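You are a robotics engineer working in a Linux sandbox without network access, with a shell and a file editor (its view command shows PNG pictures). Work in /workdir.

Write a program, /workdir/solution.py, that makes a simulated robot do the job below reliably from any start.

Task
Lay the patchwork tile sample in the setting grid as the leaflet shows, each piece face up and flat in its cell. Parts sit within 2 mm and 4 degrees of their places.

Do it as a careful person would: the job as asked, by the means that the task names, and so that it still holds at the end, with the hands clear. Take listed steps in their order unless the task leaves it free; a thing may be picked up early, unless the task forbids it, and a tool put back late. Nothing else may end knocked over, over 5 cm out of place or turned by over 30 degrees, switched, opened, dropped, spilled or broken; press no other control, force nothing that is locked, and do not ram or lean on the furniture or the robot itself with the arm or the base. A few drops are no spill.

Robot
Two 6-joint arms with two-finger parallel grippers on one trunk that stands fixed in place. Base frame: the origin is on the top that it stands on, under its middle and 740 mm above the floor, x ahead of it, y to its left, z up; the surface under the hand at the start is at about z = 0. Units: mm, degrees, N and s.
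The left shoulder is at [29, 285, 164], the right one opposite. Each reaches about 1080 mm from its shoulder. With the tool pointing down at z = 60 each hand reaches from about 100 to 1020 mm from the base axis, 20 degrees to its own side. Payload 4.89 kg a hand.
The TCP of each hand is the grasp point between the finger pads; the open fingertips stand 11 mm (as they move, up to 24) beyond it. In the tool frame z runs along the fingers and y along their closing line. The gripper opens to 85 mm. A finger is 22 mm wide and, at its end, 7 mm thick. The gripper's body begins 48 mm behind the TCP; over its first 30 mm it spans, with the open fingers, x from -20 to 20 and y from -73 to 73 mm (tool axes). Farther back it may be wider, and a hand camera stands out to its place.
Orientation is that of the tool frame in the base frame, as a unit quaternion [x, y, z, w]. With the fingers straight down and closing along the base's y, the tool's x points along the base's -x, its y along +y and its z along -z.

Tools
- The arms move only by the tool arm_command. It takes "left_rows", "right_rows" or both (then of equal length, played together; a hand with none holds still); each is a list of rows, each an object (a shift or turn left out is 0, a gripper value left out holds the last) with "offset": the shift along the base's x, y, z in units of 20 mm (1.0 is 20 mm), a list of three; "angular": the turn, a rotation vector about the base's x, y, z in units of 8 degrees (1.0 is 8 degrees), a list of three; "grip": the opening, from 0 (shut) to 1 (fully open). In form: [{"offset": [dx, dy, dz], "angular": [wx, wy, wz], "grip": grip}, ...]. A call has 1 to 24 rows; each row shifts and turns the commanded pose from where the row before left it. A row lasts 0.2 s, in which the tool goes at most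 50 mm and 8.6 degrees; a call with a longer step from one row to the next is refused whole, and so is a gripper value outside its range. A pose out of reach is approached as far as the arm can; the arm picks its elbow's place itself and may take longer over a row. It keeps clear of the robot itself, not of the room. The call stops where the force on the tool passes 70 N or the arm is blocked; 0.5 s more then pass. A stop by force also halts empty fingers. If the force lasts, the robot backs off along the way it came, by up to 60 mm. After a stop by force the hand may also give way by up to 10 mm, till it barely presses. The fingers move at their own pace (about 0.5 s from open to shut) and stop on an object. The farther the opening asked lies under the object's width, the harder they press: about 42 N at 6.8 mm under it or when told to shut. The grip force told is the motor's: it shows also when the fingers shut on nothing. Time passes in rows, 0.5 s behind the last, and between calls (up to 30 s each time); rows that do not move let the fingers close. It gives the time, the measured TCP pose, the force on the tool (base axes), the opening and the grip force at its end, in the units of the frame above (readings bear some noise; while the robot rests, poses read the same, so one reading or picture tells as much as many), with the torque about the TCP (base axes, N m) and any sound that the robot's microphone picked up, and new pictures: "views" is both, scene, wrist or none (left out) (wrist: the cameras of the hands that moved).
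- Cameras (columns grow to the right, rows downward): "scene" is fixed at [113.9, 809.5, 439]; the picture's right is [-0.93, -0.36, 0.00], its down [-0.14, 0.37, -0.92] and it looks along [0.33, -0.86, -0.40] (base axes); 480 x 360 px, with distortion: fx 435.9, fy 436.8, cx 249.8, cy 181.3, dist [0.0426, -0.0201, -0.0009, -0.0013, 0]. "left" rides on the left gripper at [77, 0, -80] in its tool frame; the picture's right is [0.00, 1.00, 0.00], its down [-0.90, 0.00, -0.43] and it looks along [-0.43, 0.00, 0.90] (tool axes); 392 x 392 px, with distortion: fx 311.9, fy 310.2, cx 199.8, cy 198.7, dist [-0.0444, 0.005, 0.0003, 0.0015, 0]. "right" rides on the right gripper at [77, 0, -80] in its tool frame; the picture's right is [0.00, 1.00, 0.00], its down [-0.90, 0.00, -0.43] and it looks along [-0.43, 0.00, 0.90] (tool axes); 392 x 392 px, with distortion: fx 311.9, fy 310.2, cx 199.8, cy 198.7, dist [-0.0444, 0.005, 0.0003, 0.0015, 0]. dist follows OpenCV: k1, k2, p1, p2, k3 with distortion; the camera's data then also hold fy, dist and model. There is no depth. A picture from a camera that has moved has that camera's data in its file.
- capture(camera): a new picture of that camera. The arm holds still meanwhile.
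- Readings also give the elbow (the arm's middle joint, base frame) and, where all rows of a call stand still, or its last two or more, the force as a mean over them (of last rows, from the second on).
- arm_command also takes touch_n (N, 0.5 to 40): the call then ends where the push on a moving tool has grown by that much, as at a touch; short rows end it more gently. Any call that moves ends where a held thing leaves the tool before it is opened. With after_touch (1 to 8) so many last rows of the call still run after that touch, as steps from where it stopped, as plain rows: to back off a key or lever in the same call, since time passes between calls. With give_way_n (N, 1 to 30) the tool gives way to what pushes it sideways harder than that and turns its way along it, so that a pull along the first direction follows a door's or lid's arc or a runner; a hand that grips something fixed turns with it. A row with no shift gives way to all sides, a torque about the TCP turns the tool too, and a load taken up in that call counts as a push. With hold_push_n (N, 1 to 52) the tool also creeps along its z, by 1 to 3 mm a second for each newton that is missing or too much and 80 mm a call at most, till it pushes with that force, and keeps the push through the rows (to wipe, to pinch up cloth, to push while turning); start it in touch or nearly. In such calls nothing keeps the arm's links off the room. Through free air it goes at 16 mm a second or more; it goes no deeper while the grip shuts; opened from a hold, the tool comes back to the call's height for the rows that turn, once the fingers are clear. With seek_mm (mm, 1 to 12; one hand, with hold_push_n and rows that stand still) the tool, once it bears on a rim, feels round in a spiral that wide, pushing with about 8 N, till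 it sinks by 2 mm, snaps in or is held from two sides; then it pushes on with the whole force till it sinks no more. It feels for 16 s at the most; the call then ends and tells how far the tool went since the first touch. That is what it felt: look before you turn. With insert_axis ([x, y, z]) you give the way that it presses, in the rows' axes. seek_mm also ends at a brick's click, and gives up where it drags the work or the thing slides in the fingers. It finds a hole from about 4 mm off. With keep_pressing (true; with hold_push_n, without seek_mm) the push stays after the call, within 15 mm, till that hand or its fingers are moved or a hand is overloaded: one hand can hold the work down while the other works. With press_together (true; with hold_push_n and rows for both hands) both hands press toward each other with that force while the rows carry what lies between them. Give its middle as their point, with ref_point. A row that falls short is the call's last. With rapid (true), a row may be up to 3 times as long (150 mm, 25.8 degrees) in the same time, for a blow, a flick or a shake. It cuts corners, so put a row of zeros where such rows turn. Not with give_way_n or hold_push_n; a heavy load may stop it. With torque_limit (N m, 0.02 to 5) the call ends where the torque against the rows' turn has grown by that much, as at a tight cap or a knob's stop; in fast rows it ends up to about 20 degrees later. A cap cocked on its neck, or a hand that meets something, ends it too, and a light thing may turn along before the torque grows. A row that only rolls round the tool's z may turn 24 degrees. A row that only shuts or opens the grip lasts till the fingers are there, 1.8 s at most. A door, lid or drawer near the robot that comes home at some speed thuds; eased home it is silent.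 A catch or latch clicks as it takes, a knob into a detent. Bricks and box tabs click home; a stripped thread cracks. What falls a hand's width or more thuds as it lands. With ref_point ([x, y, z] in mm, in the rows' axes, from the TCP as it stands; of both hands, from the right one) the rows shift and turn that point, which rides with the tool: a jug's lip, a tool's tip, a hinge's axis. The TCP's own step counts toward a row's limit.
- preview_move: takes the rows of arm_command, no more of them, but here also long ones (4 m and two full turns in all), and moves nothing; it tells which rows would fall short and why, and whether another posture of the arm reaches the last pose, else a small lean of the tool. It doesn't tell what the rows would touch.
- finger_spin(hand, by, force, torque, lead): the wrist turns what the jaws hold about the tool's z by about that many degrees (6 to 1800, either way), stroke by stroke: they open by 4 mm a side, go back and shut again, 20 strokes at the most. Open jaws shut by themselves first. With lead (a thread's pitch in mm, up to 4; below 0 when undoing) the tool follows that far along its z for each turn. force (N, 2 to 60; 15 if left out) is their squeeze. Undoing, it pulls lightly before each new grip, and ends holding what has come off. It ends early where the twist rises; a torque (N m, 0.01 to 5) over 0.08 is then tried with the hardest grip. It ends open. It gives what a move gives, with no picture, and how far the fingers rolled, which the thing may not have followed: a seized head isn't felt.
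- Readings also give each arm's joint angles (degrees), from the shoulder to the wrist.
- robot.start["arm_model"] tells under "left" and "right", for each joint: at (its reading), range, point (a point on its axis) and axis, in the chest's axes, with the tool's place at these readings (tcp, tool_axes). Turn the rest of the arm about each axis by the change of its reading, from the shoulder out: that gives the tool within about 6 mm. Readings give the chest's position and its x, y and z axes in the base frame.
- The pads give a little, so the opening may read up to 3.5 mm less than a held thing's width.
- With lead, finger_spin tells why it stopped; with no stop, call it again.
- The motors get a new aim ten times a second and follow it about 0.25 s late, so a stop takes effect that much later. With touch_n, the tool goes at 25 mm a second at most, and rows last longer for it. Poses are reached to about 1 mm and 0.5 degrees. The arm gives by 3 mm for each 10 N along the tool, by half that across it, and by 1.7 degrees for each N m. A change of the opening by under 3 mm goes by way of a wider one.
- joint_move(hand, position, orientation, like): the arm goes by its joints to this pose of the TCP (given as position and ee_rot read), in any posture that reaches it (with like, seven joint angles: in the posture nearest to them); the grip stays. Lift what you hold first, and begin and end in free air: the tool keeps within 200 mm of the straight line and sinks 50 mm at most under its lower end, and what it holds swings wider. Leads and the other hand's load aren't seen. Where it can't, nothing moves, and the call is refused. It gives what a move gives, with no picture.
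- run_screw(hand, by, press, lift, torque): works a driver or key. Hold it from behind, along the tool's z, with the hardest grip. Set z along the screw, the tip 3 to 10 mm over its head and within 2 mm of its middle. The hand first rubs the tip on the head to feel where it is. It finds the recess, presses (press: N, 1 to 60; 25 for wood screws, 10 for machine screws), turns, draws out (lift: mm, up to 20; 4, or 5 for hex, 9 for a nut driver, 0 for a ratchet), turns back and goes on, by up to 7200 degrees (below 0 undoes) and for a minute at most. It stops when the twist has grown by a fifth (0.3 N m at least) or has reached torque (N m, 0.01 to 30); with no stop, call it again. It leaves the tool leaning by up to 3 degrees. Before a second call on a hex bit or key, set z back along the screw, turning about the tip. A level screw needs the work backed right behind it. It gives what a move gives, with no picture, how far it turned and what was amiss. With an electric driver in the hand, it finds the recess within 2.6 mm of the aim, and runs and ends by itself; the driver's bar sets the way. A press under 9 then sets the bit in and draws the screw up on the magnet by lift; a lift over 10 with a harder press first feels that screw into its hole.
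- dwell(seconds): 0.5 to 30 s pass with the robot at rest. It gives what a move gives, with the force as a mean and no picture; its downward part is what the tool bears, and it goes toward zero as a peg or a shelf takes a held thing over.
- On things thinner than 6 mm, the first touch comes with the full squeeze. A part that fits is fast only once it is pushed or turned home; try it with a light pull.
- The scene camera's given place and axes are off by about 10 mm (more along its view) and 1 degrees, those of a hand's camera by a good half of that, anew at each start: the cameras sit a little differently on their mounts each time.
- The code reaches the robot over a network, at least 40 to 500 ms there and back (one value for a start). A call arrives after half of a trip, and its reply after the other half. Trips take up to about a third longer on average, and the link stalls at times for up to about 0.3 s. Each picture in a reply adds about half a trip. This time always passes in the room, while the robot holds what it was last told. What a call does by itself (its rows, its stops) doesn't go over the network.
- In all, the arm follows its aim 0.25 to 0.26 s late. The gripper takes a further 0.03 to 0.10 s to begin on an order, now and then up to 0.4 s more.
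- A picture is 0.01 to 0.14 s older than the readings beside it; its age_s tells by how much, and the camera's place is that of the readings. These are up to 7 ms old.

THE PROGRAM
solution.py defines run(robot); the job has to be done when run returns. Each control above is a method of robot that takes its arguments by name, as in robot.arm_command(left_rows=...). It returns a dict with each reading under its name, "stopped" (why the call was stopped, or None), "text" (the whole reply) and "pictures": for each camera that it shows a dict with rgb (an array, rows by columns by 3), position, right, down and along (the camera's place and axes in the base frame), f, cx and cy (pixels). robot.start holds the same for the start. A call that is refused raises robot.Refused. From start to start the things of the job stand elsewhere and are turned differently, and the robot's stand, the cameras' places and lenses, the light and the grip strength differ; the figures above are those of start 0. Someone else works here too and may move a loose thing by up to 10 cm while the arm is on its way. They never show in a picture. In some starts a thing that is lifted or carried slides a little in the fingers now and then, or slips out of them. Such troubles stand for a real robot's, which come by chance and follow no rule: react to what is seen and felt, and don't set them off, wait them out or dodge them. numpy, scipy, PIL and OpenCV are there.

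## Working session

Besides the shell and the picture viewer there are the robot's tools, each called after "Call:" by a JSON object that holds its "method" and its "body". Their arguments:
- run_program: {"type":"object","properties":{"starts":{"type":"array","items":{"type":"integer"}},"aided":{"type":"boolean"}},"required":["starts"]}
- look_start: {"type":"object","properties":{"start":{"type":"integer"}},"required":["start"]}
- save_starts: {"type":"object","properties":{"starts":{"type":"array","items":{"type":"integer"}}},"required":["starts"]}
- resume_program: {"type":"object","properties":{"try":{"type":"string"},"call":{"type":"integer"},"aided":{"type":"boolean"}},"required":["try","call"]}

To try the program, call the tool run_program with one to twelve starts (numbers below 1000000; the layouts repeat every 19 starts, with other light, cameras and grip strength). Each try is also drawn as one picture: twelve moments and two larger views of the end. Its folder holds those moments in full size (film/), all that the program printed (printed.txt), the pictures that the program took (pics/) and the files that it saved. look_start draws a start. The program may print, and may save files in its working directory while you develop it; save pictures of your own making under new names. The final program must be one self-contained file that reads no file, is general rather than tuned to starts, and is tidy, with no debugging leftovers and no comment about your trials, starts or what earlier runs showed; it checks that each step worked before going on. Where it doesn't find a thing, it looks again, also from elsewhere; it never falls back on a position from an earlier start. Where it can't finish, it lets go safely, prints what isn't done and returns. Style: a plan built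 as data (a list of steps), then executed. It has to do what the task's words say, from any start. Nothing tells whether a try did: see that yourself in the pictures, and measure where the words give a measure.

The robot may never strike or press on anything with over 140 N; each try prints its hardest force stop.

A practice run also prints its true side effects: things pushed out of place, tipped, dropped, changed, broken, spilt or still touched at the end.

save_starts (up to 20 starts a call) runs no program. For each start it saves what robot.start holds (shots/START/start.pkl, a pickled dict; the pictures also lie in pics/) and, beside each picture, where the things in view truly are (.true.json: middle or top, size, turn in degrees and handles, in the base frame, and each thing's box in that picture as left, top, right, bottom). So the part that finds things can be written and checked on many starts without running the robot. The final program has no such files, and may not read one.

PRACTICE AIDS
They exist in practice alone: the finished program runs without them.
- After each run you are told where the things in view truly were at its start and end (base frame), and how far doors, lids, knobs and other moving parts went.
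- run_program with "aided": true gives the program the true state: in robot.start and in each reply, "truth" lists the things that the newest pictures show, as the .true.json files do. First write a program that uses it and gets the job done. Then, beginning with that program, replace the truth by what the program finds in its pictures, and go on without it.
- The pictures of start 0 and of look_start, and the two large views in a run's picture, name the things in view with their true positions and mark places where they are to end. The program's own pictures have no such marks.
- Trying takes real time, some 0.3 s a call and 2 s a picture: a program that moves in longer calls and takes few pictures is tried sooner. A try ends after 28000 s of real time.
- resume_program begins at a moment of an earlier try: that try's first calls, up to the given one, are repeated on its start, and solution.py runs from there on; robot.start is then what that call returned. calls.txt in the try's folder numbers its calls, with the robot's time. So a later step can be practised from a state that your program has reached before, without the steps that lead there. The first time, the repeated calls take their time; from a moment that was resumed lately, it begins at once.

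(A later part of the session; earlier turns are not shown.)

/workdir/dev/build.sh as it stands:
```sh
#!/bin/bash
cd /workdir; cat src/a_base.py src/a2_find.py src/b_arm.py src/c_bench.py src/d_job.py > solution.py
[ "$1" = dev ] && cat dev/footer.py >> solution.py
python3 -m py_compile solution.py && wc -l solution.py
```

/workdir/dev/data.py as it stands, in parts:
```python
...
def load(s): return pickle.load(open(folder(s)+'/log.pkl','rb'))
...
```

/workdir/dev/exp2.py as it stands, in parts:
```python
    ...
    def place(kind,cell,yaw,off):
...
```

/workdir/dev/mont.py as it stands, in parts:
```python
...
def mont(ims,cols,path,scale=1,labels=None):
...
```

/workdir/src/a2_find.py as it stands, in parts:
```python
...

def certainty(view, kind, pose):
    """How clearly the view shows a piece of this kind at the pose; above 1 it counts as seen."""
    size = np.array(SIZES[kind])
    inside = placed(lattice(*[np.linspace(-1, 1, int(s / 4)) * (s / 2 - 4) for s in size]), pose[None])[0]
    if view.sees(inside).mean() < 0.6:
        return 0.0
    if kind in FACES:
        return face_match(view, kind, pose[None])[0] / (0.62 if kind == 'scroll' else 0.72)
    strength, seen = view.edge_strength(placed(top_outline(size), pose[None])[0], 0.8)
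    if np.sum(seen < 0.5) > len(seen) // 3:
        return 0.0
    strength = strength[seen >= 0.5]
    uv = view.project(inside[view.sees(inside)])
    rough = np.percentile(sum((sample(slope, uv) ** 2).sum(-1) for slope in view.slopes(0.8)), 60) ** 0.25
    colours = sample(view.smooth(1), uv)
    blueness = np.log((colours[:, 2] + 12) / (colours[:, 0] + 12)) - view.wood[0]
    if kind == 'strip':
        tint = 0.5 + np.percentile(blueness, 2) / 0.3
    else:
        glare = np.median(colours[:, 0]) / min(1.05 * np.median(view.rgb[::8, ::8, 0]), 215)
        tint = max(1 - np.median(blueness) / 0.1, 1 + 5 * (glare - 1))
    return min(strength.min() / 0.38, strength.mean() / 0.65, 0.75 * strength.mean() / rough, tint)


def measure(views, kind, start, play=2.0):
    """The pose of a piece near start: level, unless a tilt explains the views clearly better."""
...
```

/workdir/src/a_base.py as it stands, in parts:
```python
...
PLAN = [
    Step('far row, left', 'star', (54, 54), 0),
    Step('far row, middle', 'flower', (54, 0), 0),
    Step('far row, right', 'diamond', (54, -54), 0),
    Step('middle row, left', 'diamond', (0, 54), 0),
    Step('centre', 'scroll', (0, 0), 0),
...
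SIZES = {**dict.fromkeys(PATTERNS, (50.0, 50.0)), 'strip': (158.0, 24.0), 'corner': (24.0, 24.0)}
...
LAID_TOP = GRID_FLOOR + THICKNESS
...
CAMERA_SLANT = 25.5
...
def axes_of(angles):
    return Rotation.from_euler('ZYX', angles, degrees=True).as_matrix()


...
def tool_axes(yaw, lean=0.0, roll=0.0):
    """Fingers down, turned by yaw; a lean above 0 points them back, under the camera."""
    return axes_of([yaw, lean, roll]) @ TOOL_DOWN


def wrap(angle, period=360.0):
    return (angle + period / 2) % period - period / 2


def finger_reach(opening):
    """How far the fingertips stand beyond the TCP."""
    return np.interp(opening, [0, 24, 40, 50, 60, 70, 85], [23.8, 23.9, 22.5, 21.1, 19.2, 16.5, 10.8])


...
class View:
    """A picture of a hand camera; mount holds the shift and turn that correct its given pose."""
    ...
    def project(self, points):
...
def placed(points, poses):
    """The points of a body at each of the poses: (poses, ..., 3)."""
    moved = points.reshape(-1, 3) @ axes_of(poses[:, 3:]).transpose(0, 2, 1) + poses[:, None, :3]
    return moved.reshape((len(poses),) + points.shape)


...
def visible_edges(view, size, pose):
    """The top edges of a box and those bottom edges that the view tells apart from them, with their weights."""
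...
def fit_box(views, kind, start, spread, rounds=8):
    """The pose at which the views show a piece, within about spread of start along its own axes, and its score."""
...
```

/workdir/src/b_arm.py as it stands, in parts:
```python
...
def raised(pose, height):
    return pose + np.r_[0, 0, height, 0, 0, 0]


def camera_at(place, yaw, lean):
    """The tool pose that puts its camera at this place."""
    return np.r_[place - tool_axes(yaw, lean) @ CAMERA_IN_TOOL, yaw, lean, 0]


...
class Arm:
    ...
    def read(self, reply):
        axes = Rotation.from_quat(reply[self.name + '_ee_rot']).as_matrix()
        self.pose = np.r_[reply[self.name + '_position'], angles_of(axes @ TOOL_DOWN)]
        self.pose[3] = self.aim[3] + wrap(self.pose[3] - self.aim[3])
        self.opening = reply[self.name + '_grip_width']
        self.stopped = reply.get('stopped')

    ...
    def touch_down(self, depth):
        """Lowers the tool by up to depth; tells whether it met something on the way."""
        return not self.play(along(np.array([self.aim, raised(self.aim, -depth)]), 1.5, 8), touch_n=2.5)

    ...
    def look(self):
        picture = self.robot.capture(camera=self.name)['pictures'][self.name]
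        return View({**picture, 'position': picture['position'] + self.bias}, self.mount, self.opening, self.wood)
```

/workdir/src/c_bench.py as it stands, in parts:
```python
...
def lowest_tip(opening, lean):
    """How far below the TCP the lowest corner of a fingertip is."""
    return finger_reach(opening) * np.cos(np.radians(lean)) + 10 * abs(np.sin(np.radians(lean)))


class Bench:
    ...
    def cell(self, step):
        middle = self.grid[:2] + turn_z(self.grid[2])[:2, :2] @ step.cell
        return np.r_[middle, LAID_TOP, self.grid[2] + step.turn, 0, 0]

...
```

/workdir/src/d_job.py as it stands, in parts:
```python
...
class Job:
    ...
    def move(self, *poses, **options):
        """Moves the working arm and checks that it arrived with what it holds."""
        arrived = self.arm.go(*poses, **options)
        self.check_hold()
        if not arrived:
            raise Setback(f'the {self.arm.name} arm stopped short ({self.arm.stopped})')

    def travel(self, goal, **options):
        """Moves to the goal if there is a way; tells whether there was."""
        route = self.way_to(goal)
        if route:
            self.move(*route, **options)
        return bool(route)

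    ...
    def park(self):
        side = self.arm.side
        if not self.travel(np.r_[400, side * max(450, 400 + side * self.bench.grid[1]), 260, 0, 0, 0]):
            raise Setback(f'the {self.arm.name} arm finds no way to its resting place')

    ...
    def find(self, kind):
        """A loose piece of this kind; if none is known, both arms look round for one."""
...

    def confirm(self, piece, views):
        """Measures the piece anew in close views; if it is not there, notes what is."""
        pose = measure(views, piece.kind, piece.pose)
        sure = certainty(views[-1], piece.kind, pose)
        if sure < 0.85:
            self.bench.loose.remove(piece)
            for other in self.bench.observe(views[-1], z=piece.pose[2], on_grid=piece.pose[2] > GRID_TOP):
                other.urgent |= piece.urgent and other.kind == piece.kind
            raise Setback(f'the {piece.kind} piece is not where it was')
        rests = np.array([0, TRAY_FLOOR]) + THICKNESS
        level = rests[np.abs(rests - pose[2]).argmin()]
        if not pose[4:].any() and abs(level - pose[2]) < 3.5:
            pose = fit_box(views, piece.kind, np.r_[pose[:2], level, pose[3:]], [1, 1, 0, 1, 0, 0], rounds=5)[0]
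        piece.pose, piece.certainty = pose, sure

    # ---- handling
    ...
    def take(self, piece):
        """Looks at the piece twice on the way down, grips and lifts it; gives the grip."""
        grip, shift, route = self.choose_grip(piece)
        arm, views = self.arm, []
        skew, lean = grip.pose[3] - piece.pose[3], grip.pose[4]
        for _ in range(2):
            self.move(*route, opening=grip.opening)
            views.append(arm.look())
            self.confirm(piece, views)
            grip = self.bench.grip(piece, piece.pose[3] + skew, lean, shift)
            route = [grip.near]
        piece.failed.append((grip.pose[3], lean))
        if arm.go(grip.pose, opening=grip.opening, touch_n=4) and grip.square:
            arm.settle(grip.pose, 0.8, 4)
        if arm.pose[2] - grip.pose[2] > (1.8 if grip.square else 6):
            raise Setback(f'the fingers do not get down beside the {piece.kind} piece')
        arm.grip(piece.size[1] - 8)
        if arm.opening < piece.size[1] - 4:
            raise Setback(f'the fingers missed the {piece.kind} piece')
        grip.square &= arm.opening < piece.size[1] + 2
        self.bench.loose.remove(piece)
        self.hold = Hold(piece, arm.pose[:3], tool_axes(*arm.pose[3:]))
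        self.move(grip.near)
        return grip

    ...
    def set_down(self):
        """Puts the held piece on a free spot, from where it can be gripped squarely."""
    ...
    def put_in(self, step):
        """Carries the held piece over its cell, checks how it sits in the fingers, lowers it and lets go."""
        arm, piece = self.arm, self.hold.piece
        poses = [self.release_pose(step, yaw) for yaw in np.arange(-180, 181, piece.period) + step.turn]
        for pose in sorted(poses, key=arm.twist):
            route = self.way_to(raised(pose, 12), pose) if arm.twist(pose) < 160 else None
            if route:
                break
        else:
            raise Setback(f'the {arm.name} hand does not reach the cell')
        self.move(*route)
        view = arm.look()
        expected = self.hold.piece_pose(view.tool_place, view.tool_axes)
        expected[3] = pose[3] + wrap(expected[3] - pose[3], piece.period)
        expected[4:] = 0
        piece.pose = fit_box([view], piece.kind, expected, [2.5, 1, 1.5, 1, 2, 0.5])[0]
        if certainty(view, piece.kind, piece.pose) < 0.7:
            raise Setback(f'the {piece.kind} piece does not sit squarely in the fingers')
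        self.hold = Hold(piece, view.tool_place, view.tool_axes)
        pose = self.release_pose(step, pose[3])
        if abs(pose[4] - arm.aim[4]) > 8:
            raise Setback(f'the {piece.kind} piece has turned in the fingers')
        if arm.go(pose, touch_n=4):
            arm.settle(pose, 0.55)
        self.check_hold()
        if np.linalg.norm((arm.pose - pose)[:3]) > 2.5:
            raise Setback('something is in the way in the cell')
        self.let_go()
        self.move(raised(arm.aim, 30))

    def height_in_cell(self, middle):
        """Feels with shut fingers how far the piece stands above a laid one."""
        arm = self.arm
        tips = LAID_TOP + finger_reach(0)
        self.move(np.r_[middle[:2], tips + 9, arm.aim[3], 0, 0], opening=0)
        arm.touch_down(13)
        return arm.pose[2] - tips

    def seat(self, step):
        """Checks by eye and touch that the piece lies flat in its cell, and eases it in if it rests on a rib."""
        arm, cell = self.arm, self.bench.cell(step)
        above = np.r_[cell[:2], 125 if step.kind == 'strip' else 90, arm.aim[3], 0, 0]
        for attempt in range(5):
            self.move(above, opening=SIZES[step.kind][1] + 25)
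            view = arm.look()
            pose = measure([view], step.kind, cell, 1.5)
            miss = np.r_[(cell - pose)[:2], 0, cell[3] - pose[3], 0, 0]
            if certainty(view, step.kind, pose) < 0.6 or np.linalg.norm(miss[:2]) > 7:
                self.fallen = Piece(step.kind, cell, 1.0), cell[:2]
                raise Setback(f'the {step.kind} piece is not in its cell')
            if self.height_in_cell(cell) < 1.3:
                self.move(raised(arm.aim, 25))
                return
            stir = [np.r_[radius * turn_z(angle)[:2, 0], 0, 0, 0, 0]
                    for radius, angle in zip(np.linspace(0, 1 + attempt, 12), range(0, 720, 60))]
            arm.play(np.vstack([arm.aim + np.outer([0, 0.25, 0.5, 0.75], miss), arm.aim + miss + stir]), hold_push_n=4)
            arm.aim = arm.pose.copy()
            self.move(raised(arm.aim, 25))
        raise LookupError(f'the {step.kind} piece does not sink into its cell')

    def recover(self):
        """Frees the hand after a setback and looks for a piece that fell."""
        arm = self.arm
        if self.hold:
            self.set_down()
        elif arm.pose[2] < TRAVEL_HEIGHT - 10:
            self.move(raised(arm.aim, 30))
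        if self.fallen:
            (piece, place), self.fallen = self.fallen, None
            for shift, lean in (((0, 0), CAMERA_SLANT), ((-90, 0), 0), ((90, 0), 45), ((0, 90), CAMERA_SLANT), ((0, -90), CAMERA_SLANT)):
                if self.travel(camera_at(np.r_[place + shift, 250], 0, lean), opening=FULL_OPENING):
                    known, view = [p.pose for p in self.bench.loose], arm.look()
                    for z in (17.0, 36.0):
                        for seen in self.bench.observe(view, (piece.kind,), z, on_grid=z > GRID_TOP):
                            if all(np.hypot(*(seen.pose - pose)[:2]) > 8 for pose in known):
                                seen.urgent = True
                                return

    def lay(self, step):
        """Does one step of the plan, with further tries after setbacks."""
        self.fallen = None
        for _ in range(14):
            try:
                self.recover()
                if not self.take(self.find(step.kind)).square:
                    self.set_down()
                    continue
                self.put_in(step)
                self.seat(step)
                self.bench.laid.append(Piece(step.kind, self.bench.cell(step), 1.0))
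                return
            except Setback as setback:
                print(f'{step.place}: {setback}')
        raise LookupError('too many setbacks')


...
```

View /workdir/runs/016_start0/film.png

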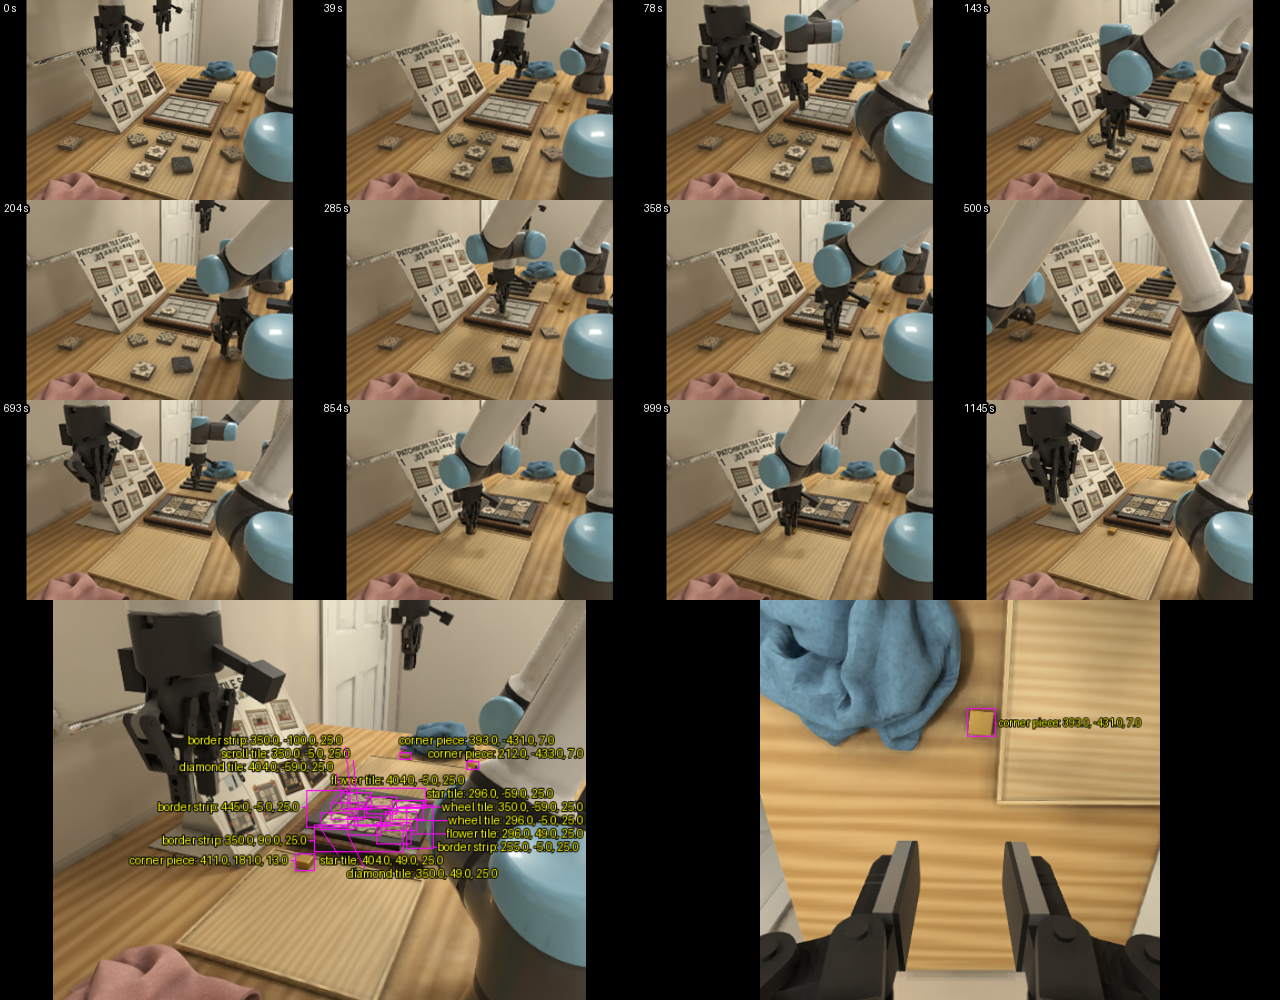

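```bash
cd /workdir && cat dev/t_dbg.py dev/mont.py; ls -la --time-style=full-iso runs/ | tail -32 | awk '{print $7,$9}' | tr '\n' ' '; ls runs/016_start0; head -c 1500 runs/016_start0/calls.txt; awk '{print $2,$3,$4}' runs/016_start0/calls.txt | head -3
```

```text
import sys;sys.path.insert(0,'dev')
from t_find import *
from mont import mont
def draw(v,kind,p,k=4,pad=25):
    lines,w=visible_edges(v,SIZES[kind],p)
    uv=v.project(placed(lines,p[None])[0])
    im=cv2.resize(v.rgb.astype(np.uint8),None,fx=k,fy=k,interpolation=cv2.INTER_CUBIC)
    for q in uv.reshape(-1,2): cv2.circle(im,tuple(np.int32((q+.5)*k-.5+.5)),1,(255,0,0),-1)
    lo=np.maximum(0,np.int32((uv.min((0,1))-pad)*k));hi=np.int32((uv.max((0,1))+pad)*k)
    return im[lo[1]:hi[1],lo[0]:hi[0]]
if __name__=='__main__':
    O=pickle.load(open('tmp/f0.pkl','rb'))
    ims=[]
    for o in O:
        if o[2]=='strip' and o[7] and o[0] in(0,2) and o[1]==6:
            v=prep(o[0])[1][6]; print(o[5],o[8]['centre'],o[6][:2]); ims.append(draw(v,'strip',o[5],4,10))
    mont(ims,6,'tmp/a.png')
import sys,pickle,numpy as np,cv2
def mont(ims,cols,path,scale=1,labels=None):
    ims=[cv2.resize(i,None,fx=scale,fy=scale,interpolation=cv2.INTER_CUBIC) if scale!=1 else i.copy() for i in ims]
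    H=max(i.shape[0] for i in ims);W=max(i.shape[1] for i in ims)
    rows=(len(ims)+cols-1)//cols
    o=np.zeros((rows*H,cols*W,3),np.uint8)
    for k,i in enumerate(ims):
        i=np.ascontiguousarray(i)
        if i.ndim==2: i=np.dstack([i]*3)
        if labels: cv2.putText(i,str(labels[k]),(3,12),0,0.4,(255,255,0),1)
        o[k//cols*H:k//cols*H+i.shape[0],k%cols*W:k%cols*W+i.shape[1]]=i
    cv2.imwrite(path,o[:,:,::-1])
23:05:18.761712066 002_start1 23:13:56.485707033 003_start0 23:20:37.017703140 004_start0 23:27:32.197699104 005_start0 23:33:24.277695681 006_start8 23:38:48.113692533 007_start8 23:43:48.029689617 008_start0 23:43:54.017689559 008_start7 23:47:42.081687342 009_start0 23:51:42.077685009 010_start1 23:51:04.785685372 010_start2 23:50:54.137685475 010_start3 23:51:30.401685123 010_start4 23:51:40.737685022 010_start5 23:51:08.881685332 010_start6 23:51:58.273684852 010_start7 23:52:09.953684738 010_start8 23:51:21.505685209 010_start9 23:56:28.397682226 011_start10 23:57:03.465681885 011_start11 23:56:50.981682006 011_start12 23:56:26.461682245 011_start13 23:56:33.649682175 011_start14 23:56:13.825682367 011_start15 23:57:01.969681899 011_start16 23:57:28.917681637 011_start17 23:57:02.873681891 011_start18 00:07:51.461675586 012_start6 00:25:16.165665430 013_start0 00:30:04.301662629 014_start1 00:34:12.781660213 015_start17 01:49:19.213616406 016_start0 calls.txt
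film
film.png
log.pkl
pics
printed.txt
solution.py
trace.txt
1 2.2 s arm_command
2 4.9 s arm_command
3 6.7 s arm_command
4 9.2 s arm_command
5 9.3 s capture
6 10.1 s preview_move
7 12.1 s arm_command
8 12.4 s capture
9 12.6 s preview_move
10 16.0 s arm_command
11 16.2 s capture
12 16.4 s preview_move
13 19.2 s arm_command
14 19.4 s capture
15 19.6 s preview_move
16 22.6 s arm_command
17 22.8 s capture
18 23.0 s preview_move
19 25.9 s arm_command
20 26.0 s capture
21 26.2 s preview_move
22 29.0 s arm_command
23 29.1 s capture
24 29.4 s preview_move
25 33.6 s arm_command
26 33.8 s capture
27 33.9 s preview_move
28 36.8 s arm_command
29 36.9 s capture
30 38.8 s preview_move
31 43.4 s arm_command
32 43.6 s capture
33 43.8 s preview_move
34 46.4 s arm_command
35 46.6 s capture
36 46.8 s preview_move
37 48.8 s arm_command
38 48.9 s capture
39 49.1 s preview_move
40 51.3 s arm_command
41 51.5 s capture
42 51.7 s preview_move
43 54.8 s arm_command
44 54.9 s capture
45 55.2 s preview_move
46 57.6 s arm_command
47 57.8 s preview_move
48 61.6 s arm_command
49 61.7 s capture
50 62.0 s preview_move
51 65.4 s arm_command
52 65.6 s capture
53 65.8 s preview_move
54 68.6 s arm_command
55 68.8 s capture
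56 69.0 s preview_move
57 72.0 s arm_command
58 72.2 s capture
59 72.3 s preview_move
60 75.2 s arm_command
61 75.4 s capture
62 75.5 s preview_move
63 78.4 s arm_command
64 78.5 s capture
65 78.8 s preview_move
66 83.0 s arm_command
67 83.1 s capture
68 83.3 s preview_move
69 86.0 s arm_command
70 86.1 s capture
71 87.6 s preview_move
72 92.2 s arm_com2.2 s arm_command
4.9 s arm_command
6.7 s arm_command
```

```bash
cd /workdir && cat > dev/rl.py <<'E'
import sys,glob,pickle;sys.path.insert(0,'dev')
from mont import mont
for f in ('a_base','a2_find','b_arm','c_bench','d_job'): exec(open(f'src/{f}.py').read())
np.set_printoptions(precision=2,suppress=True,linewidth=200)
cv2.setNumThreads(1)
_L={}
def log(run):
    if run not in _L: _L[run]=pickle.load(open(glob.glob(f'runs/{run}/log.pkl')[0],'rb'))
    return _L[run]
def view(run,n):
    l=log(run)[n]; return View(l['pic'],l['mount'],l['opening'],l['wood'])
def draw(v,kind,p,k=2,pad=25,crop=True):
    lines,w=visible_edges(v,SIZES[kind],p)
    uv=v.project(placed(lines,p[None])[0])
    im=cv2.resize((v.rgb*(0.6+0.4*v.valid[...,None])).astype(np.uint8),None,fx=k,fy=k,interpolation=cv2.INTER_CUBIC)
    for q in uv.reshape(-1,2): cv2.circle(im,tuple(np.int32((q+.5)*k)),1,(255,0,0),-1)
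    if not crop: return im
    lo=np.maximum(0,np.int32((uv.min((0,1))-pad)*k));hi=np.int32((uv.max((0,1))+pad)*k)
    return im[lo[1]:hi[1],lo[0]:hi[0]]
def show(run,ns,k=1.5,cols=4,crop=True,pad=25):
    ims=[]
    for n in ns:
        r,n=n if isinstance(n,tuple) else (run,n)
        v=view(r,n); f=log(r)[n].get('fit')
        ims.append(draw(v,f[0],f[1],k,pad,crop) if f else cv2.resize(v.rgb.astype(np.uint8),None,fx=min(k,1),fy=min(k,1)))
    mont(ims,cols,'tmp/a.png',labels=ns)
if __name__=='__main__':
    show(sys.argv[1],list(map(int,sys.argv[3:])),float(sys.argv[2]))
E
python3 dev/rl.py 016_start0 2 106 109 112 49 77 90 107 108 110 111 91 95
```

```text
(no output)
```

View /workdir/tmp/a.png

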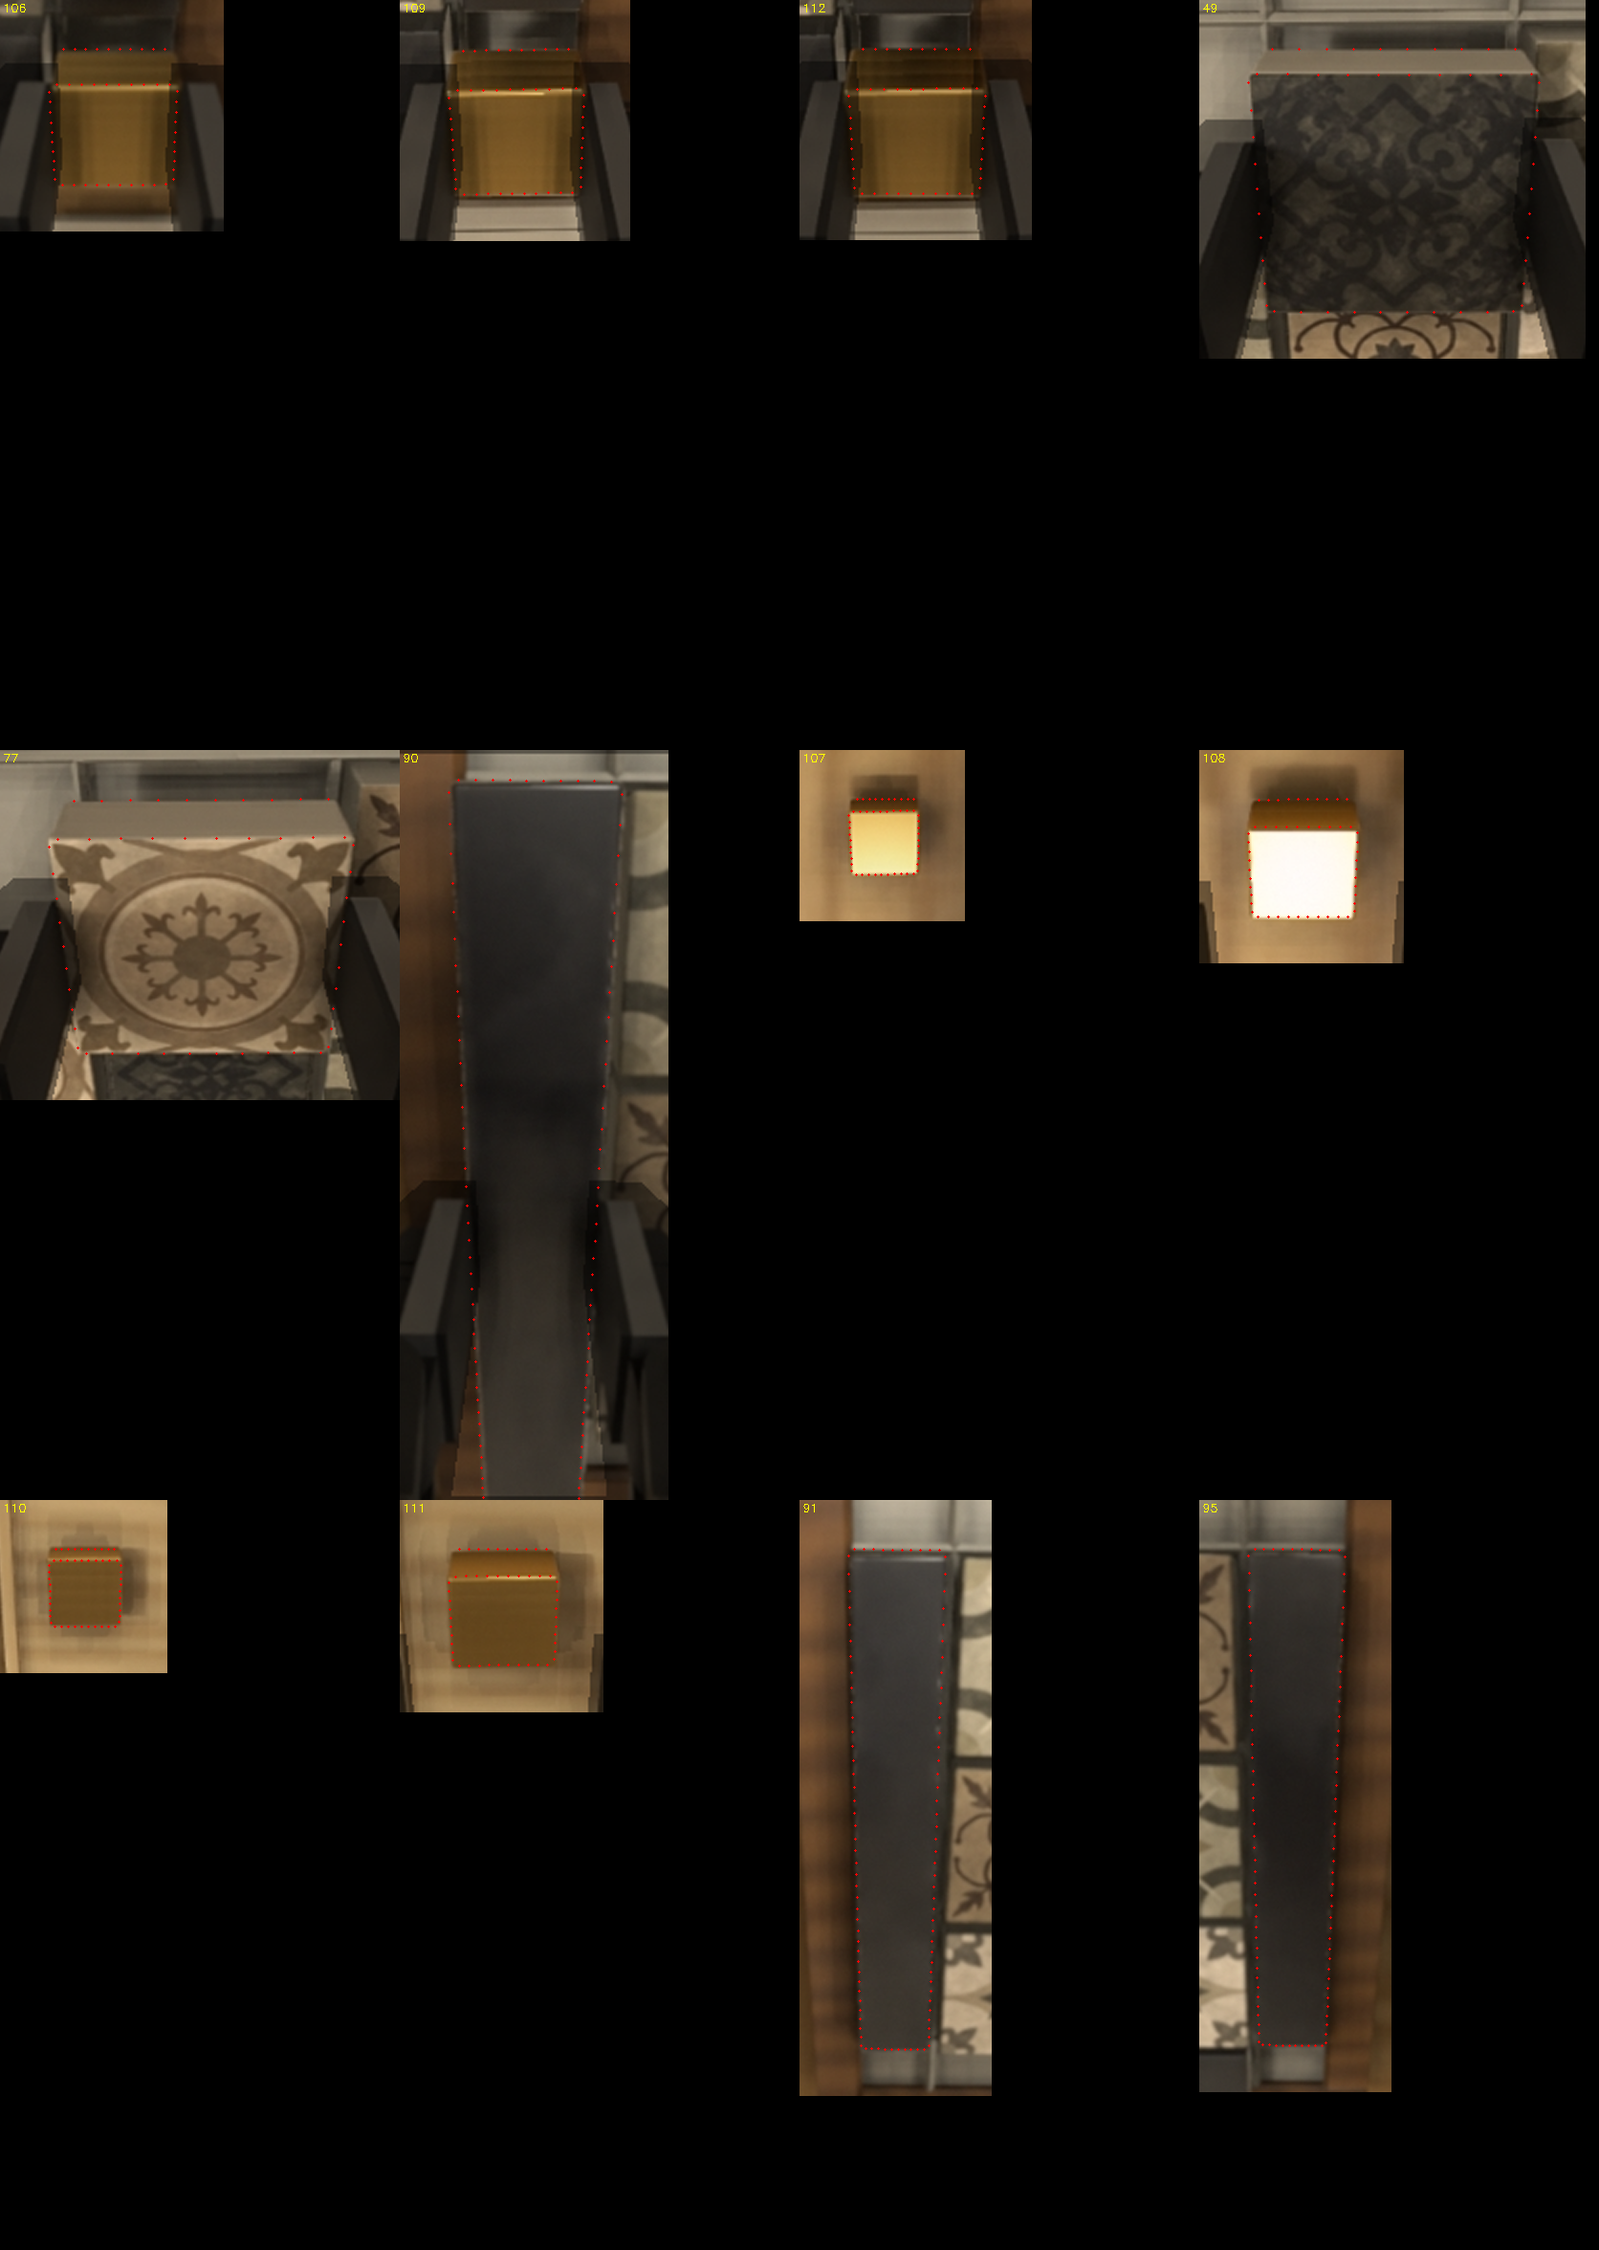

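```bash
cd /workdir && python3 - <<'E'
def sub(f,a,b):
    s=open(f).read(); assert s.count(a)==1,(f,a,s.count(a)); open(f,'w').write(s.replace(a,b))
F='src/a2_find.py'
sub(F,"def certainty(view, kind, pose):","def certainty(view, kind, pose, held=False):")
sub(F,"    if np.sum(seen < 0.5) > len(seen) // 3:","    if np.mean(seen < 0.5) > (0.5 if held else 0.33):")
F='src/d_job.py'
sub(F,'''    def confirm(self, piece, views):
        """Measures the piece anew in close views; if it is not there, notes what is."""
        pose = measure(views, piece.kind, piece.pose)
        sure = certainty(views[-1], piece.kind, pose)
        if sure < 0.85:
''','''    def confirm(self, piece, views, top=None):
        """Measures the piece anew in close views, with its top if that was felt; if it is gone, notes what is there."""
        pose = measure(views, piece.kind, piece.pose)
        sure = certainty(views[-1], piece.kind, pose)
        if sure < (0.85 if len(views) == 1 else 0.7):
''')
sub(F,'''        level = rests[np.abs(rests - pose[2]).argmin()]
        if not pose[4:].any() and abs(level - pose[2]) < 3.5:
            pose = fit_box(views, piece.kind, np.r_[pose[:2], level, pose[3:]], [1, 1, 0, 1, 0, 0], rounds=5)[0]
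        piece.pose, piece.certainty = pose, sure
''','''        if top is None and not pose[4:].any() and np.abs(rests - pose[2]).min() < 2.5:
            top = rests[np.abs(rests - pose[2]).argmin()]
        if top is not None:
            sight = pose[:3] - views[-1].place
            pose = np.r_[pose[:3] + sight * (top - pose[2]) / sight[2], pose[3], 0, 0]
            pose = fit_box(views, piece.kind, pose, [1, 1, 0, 1, 0, 0], rounds=5)[0]
        piece.pose, piece.certainty = pose, sure

    def feel_top(self, place, lean, margin):
        """Feels with shut fingers for the height of a top that is within margin of the place."""
        arm, reach = self.arm, lowest_tip(0, lean)
        tip = tool_axes(arm.aim[3], lean) @ [-min(8, lean), 0, finger_reach(0)]
        arm.grip(0)
        self.move(np.r_[place[:2] - tip[:2], place[2] + reach + margin, arm.aim[3], lean, 0])
        arm.touch_down(2 * margin)
        return arm.pose[2] - reach
''')
sub(F,'''        arm, views = self.arm, []
        skew, lean = grip.pose[3] - piece.pose[3], grip.pose[4]
        for _ in range(2):
            self.move(*route, opening=grip.opening)
            views.append(arm.look())
            self.confirm(piece, views)
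            grip = self.bench.grip(piece, piece.pose[3] + skew, lean, shift)
            route = [grip.near]
''','''        arm, views, top = self.arm, [], None
        skew, lean = grip.pose[3] - piece.pose[3], grip.pose[4]
        for _ in range(2):
            if views and grip.square and piece.kind == 'corner':
                top = self.feel_top(piece.pose, lean, 11)
                self.move(raised(arm.aim, 10))
            self.move(*route, opening=grip.opening)
            views.append(arm.look())
            self.confirm(piece, views, top)
            grip = self.bench.grip(piece, piece.pose[3] + skew, lean, shift)
            route = [grip.near]
''')
sub(F,"if certainty(view, piece.kind, piece.pose) < 0.7:","if certainty(view, piece.kind, piece.pose, held=True) < 0.5:")
s=open(F).read()
sub(F,s[s.index("    def height_in_cell"):s.index("    def seat(")],"")
sub(F,"if self.height_in_cell(cell) < 1.3:","if self.feel_top(cell, 0, 9) < LAID_TOP + 1.3:")
sub(F,"for z in (17.0, 36.0):","for z in (17.0, 34.0, 45.0):")
sub(F,'''                if not self.take(self.find(step.kind)).square:
                    self.set_down()
                    continue
                self.put_in(step)
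''','''                piece = self.find(step.kind)
                miss = piece.pose - self.bench.cell(step)
                if np.hypot(*miss[:2]) < 5 and abs(wrap(miss[3], piece.period)) < 8:
                    self.bench.loose.remove(piece)
                elif self.take(piece).square:
                    self.put_in(step)
                else:
                    self.set_down()
                    continue
''')
sub(F,"        self.fallen = None\n        for _ in range(14):","        for _ in range(14):")
E
cat > dev/footer.py <<'E'


# ======== dev instrumentation
import pickle, time, traceback, builtins
np.set_printoptions(precision=1,suppress=True,linewidth=220)
LOG=[]; TXT=[]; TRUTH=[]; NSET=[]; JOB=[]; NCALL=[0]
def say(*a): TXT.append(' '.join(map(str,a)))
def print(*a):
    say('!!',*a,'#',NCALL[0])
    if a[0].split(':')[0] in [s.place for s in PLAN]: NSET.append(a[0])
    else: builtins.print(*[x[:200] for x in a])
def _wrap(cls,name,after):
    f=getattr(cls,name)
    def g(self,*a,**k):
        r=f(self,*a,**k); after(self,r,*a,**k); return r
    setattr(cls,name,g)
def _kind(t): return {'border':'strip'}.get(t['name'].split()[0],t['name'].split()[0])
def _err(kind,pose):
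    c=[t for t in TRUTH if _kind(t)==kind and 'centre' in t]
    if not c: return ''
    t=min(c,key=lambda t:np.linalg.norm(np.array(t['centre'])[:2]-pose[:2]))
    mid=pose[:3]-7*axes_of(pose[3:])[:,2]
    return 'err '+str(np.r_[mid-t['centre'],wrap(pose[3]-t['yaw'],90)] if 'yaw' in t else mid-t['centre'])
def _look(self,v):
    v.n=len(LOG); LOG.append(dict(cam=self.name,pic=v.picture,mount=self.mount.copy(),wood=self.wood,opening=self.opening,pose=self.pose.copy(),truth=list(TRUTH),tag=[f.name for f in traceback.extract_stack()[-5:-2]]))
_wrap(Arm,'look',_look)
def _play(self,r,poses,opening=None,**k):
    if not r and 'touch_n' not in k: say('  astray',self.name,poses[-1],self.pose,str(self.stopped)[:70])
    if 'hold_push_n' in k: say('  stir',poses[0],self.pose)
_wrap(Arm,'play',_play)
_wrap(Job,'__init__',lambda s,r,rb:JOB.append(s))
_wrap(Job,'calibrate',lambda s,r:say('cal',s.arm.name,s.arm.mount,s.arm.bias,np.round(s.bench.grid,2).tolist()))
_wrap(Job,'survey',lambda s,r:(say('leaflet',s.bench.leaflet,len(s.bench.loose),[(p.kind,*map(int,p.pose[:4]),round(float(p.certainty),1)) for p in s.bench.loose]),LOG.append(dict(tag=['bare'],bare=s.bench.bare.copy()))))
_wrap(Job,'choose_grip',lambda s,r,p:say(' grip',p.kind,s.arm.name,r[0].pose,'open',round(r[0].opening),'sq',r[0].square,'cost',round(r[0].cost,1),'legs',len(r[2]),'#',NCALL[0]))
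_wrap(Job,'take',lambda s,r,p:say(' took',p.pose,round(float(p.certainty),2),'w',s.arm.opening,_err(p.kind,p.pose)))
_wrap(Job,'set_down',lambda s,r,*a:say(' set down',s.bench.loose[-1].pose))
_wrap(Job,'feel_top',lambda s,r,*a:say(' top',round(r,2)))
_wrap(Job,'lay',lambda s,r,st:say('LAID',st.place,'t',round(time.time()-T0),'#',NCALL[0]))
_wrap(Bench,'observe',lambda s,r,v,*a,**k:say('  observe pic',v.n,[(p.kind,*map(int,p.pose),round(float(p.certainty),1)) for p in r]) if s.laid or len(LOG)>30 else None)
_cert=certainty
def certainty(view,kind,pose,**k):
    r=_cert(view,kind,pose,**k); who=traceback.extract_stack(limit=2)[0].name
    if who in('confirm','put_in','seat','inspect'):
        say('   ',who,'pic',view.n,pose,round(float(r),2),*(('inhand',(pose[:3]-view.tool_place)@view.tool_axes) if who=='put_in' else ()),_err(kind,pose))
        LOG[view.n]['fit']=(kind,pose.copy(),who)
    return r
class _Spy:
    def __init__(self,r): self.r=r; self.start=r.start; self.Refused=r.Refused
    def __getattr__(self,n):
        def f(**k):
            NCALL[0]+=1
            r=getattr(self.r,n)(**k)
            if n=='capture': TRUTH[:]=r.get('truth') or []
            return r
        return f
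def _verdict():
    j=JOB[0]
    if not TRUTH or j.bench.grid is None: return
    j.travel(camera_at(np.r_[j.bench.grid[:2],330],0,CAMERA_SLANT),opening=85); j.arm.look(); j.park()
    bad=[];worst=np.zeros(3)
    for st in PLAN:
        c=j.bench.cell(st); T=[t for t in TRUTH if _kind(t)==st.kind and 'centre' in t]
        t=min(T,key=lambda t:np.linalg.norm(np.array(t['centre'])[:2]-c[:2]),default=None)
        e=np.array([np.linalg.norm(np.array(t['centre'])[:2]-c[:2]),abs(t['centre'][2]-25),abs(wrap(t.get('yaw',0),90))]) if t else np.full(3,99.)
        if (e>[1.9,0.6,3.5]).any(): bad.append((st.place,e))
        else: worst=np.maximum(worst,e)
    builtins.print('VERDICT',len(bad),'bad',bad[:2],'worst',worst); say('VERDICT',bad,worst)
_run=run
def run(robot):
    global T0
    T0=time.time()
    try: _run(_Spy(robot)); _verdict()
    except Exception: say(traceback.format_exc()); raise
    finally:
        builtins.print(len(NSET),'setbacks')
        pickle.dump(LOG,open('log.pkl','wb')); open('trace.txt','w').write('\n'.join(TXT)+'\n')
E
cat dev/data.py | head -20; python3 - <<'E'
import pickle
L=pickle.load(open('/workdir/runs/013_start0/log.pkl','rb'))
for l in L:
    if l.get('truth'): print(l['truth'][:3]); break
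E
dev/build.sh dev
```

```text
import pickle,glob,re,numpy as np
def folder(s): return 'runs/009_start0' if s==0 else (f'runs/010_start{s}' if s<10 else f'runs/011_start{s}')
def load(s): return pickle.load(open(folder(s)+'/log.pkl','rb'))
def truth(log):
    out=[]
    for l in log:
        for t in l['truth'] or []:
            if 'centre' in t and not any(np.linalg.norm(np.array(t['centre'])-o['centre'])<3 and o['name']==t['name'] for o in out): out.append(t)
    return out
[{'name': 'star tile', 'centre': [350.0, 285.0, 13.0], 'size': [50.0, 50.0, 14.0], 'yaw': -92.0, 'tilt': 0, 'foot_top_z': [6.0, 20.0]}, {'name': 'flower tile', 'centre': [148.0, 196.0, 7.0], 'size': [50.0, 50.0, 14.0], 'yaw': -132.0, 'tilt': 0, 'foot_top_z': [0.0, 14.0]}, {'name': 'diamond tile', 'centre': [431.0, 247.0, 13.0], 'size': [50.0, 50.0, 14.0], 'yaw': 49.0, 'tilt': 0, 'foot_top_z': [6.0, 20.0]}]
1241 solution.py
```

```bash
cd /workdir && sed -i "s/abs(wrap(t.get('yaw',0),90))\]) if t/abs(wrap(t.get('yaw',0),90))+t.get('tilt',0)]) if t/; s/if 'yaw' in t else mid-t\['centre'\])/if 'yaw' in t else mid-t['centre'])+(f' TILT {t[\"tilt\"]}' if t.get('tilt',0)>2 else '')/" dev/footer.py && grep -n "tilt" dev/footer.py | cut -c1-250 && dev/build.sh dev
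```

```text
23:    return 'err '+str(np.r_[mid-t['centre'],wrap(pose[3]-t['yaw'],90)] if 'yaw' in t else mid-t['centre'])+(f' TILT {t["tilt"]}' if t.get('tilt',0)>2 else '')
64:        e=np.array([np.linalg.norm(np.array(t['centre'])[:2]-c[:2]),abs(t['centre'][2]-25),abs(wrap(t.get('yaw',0),90))+t.get('tilt',0)]) if t else np.full(3,99.)
1241 solution.py
```

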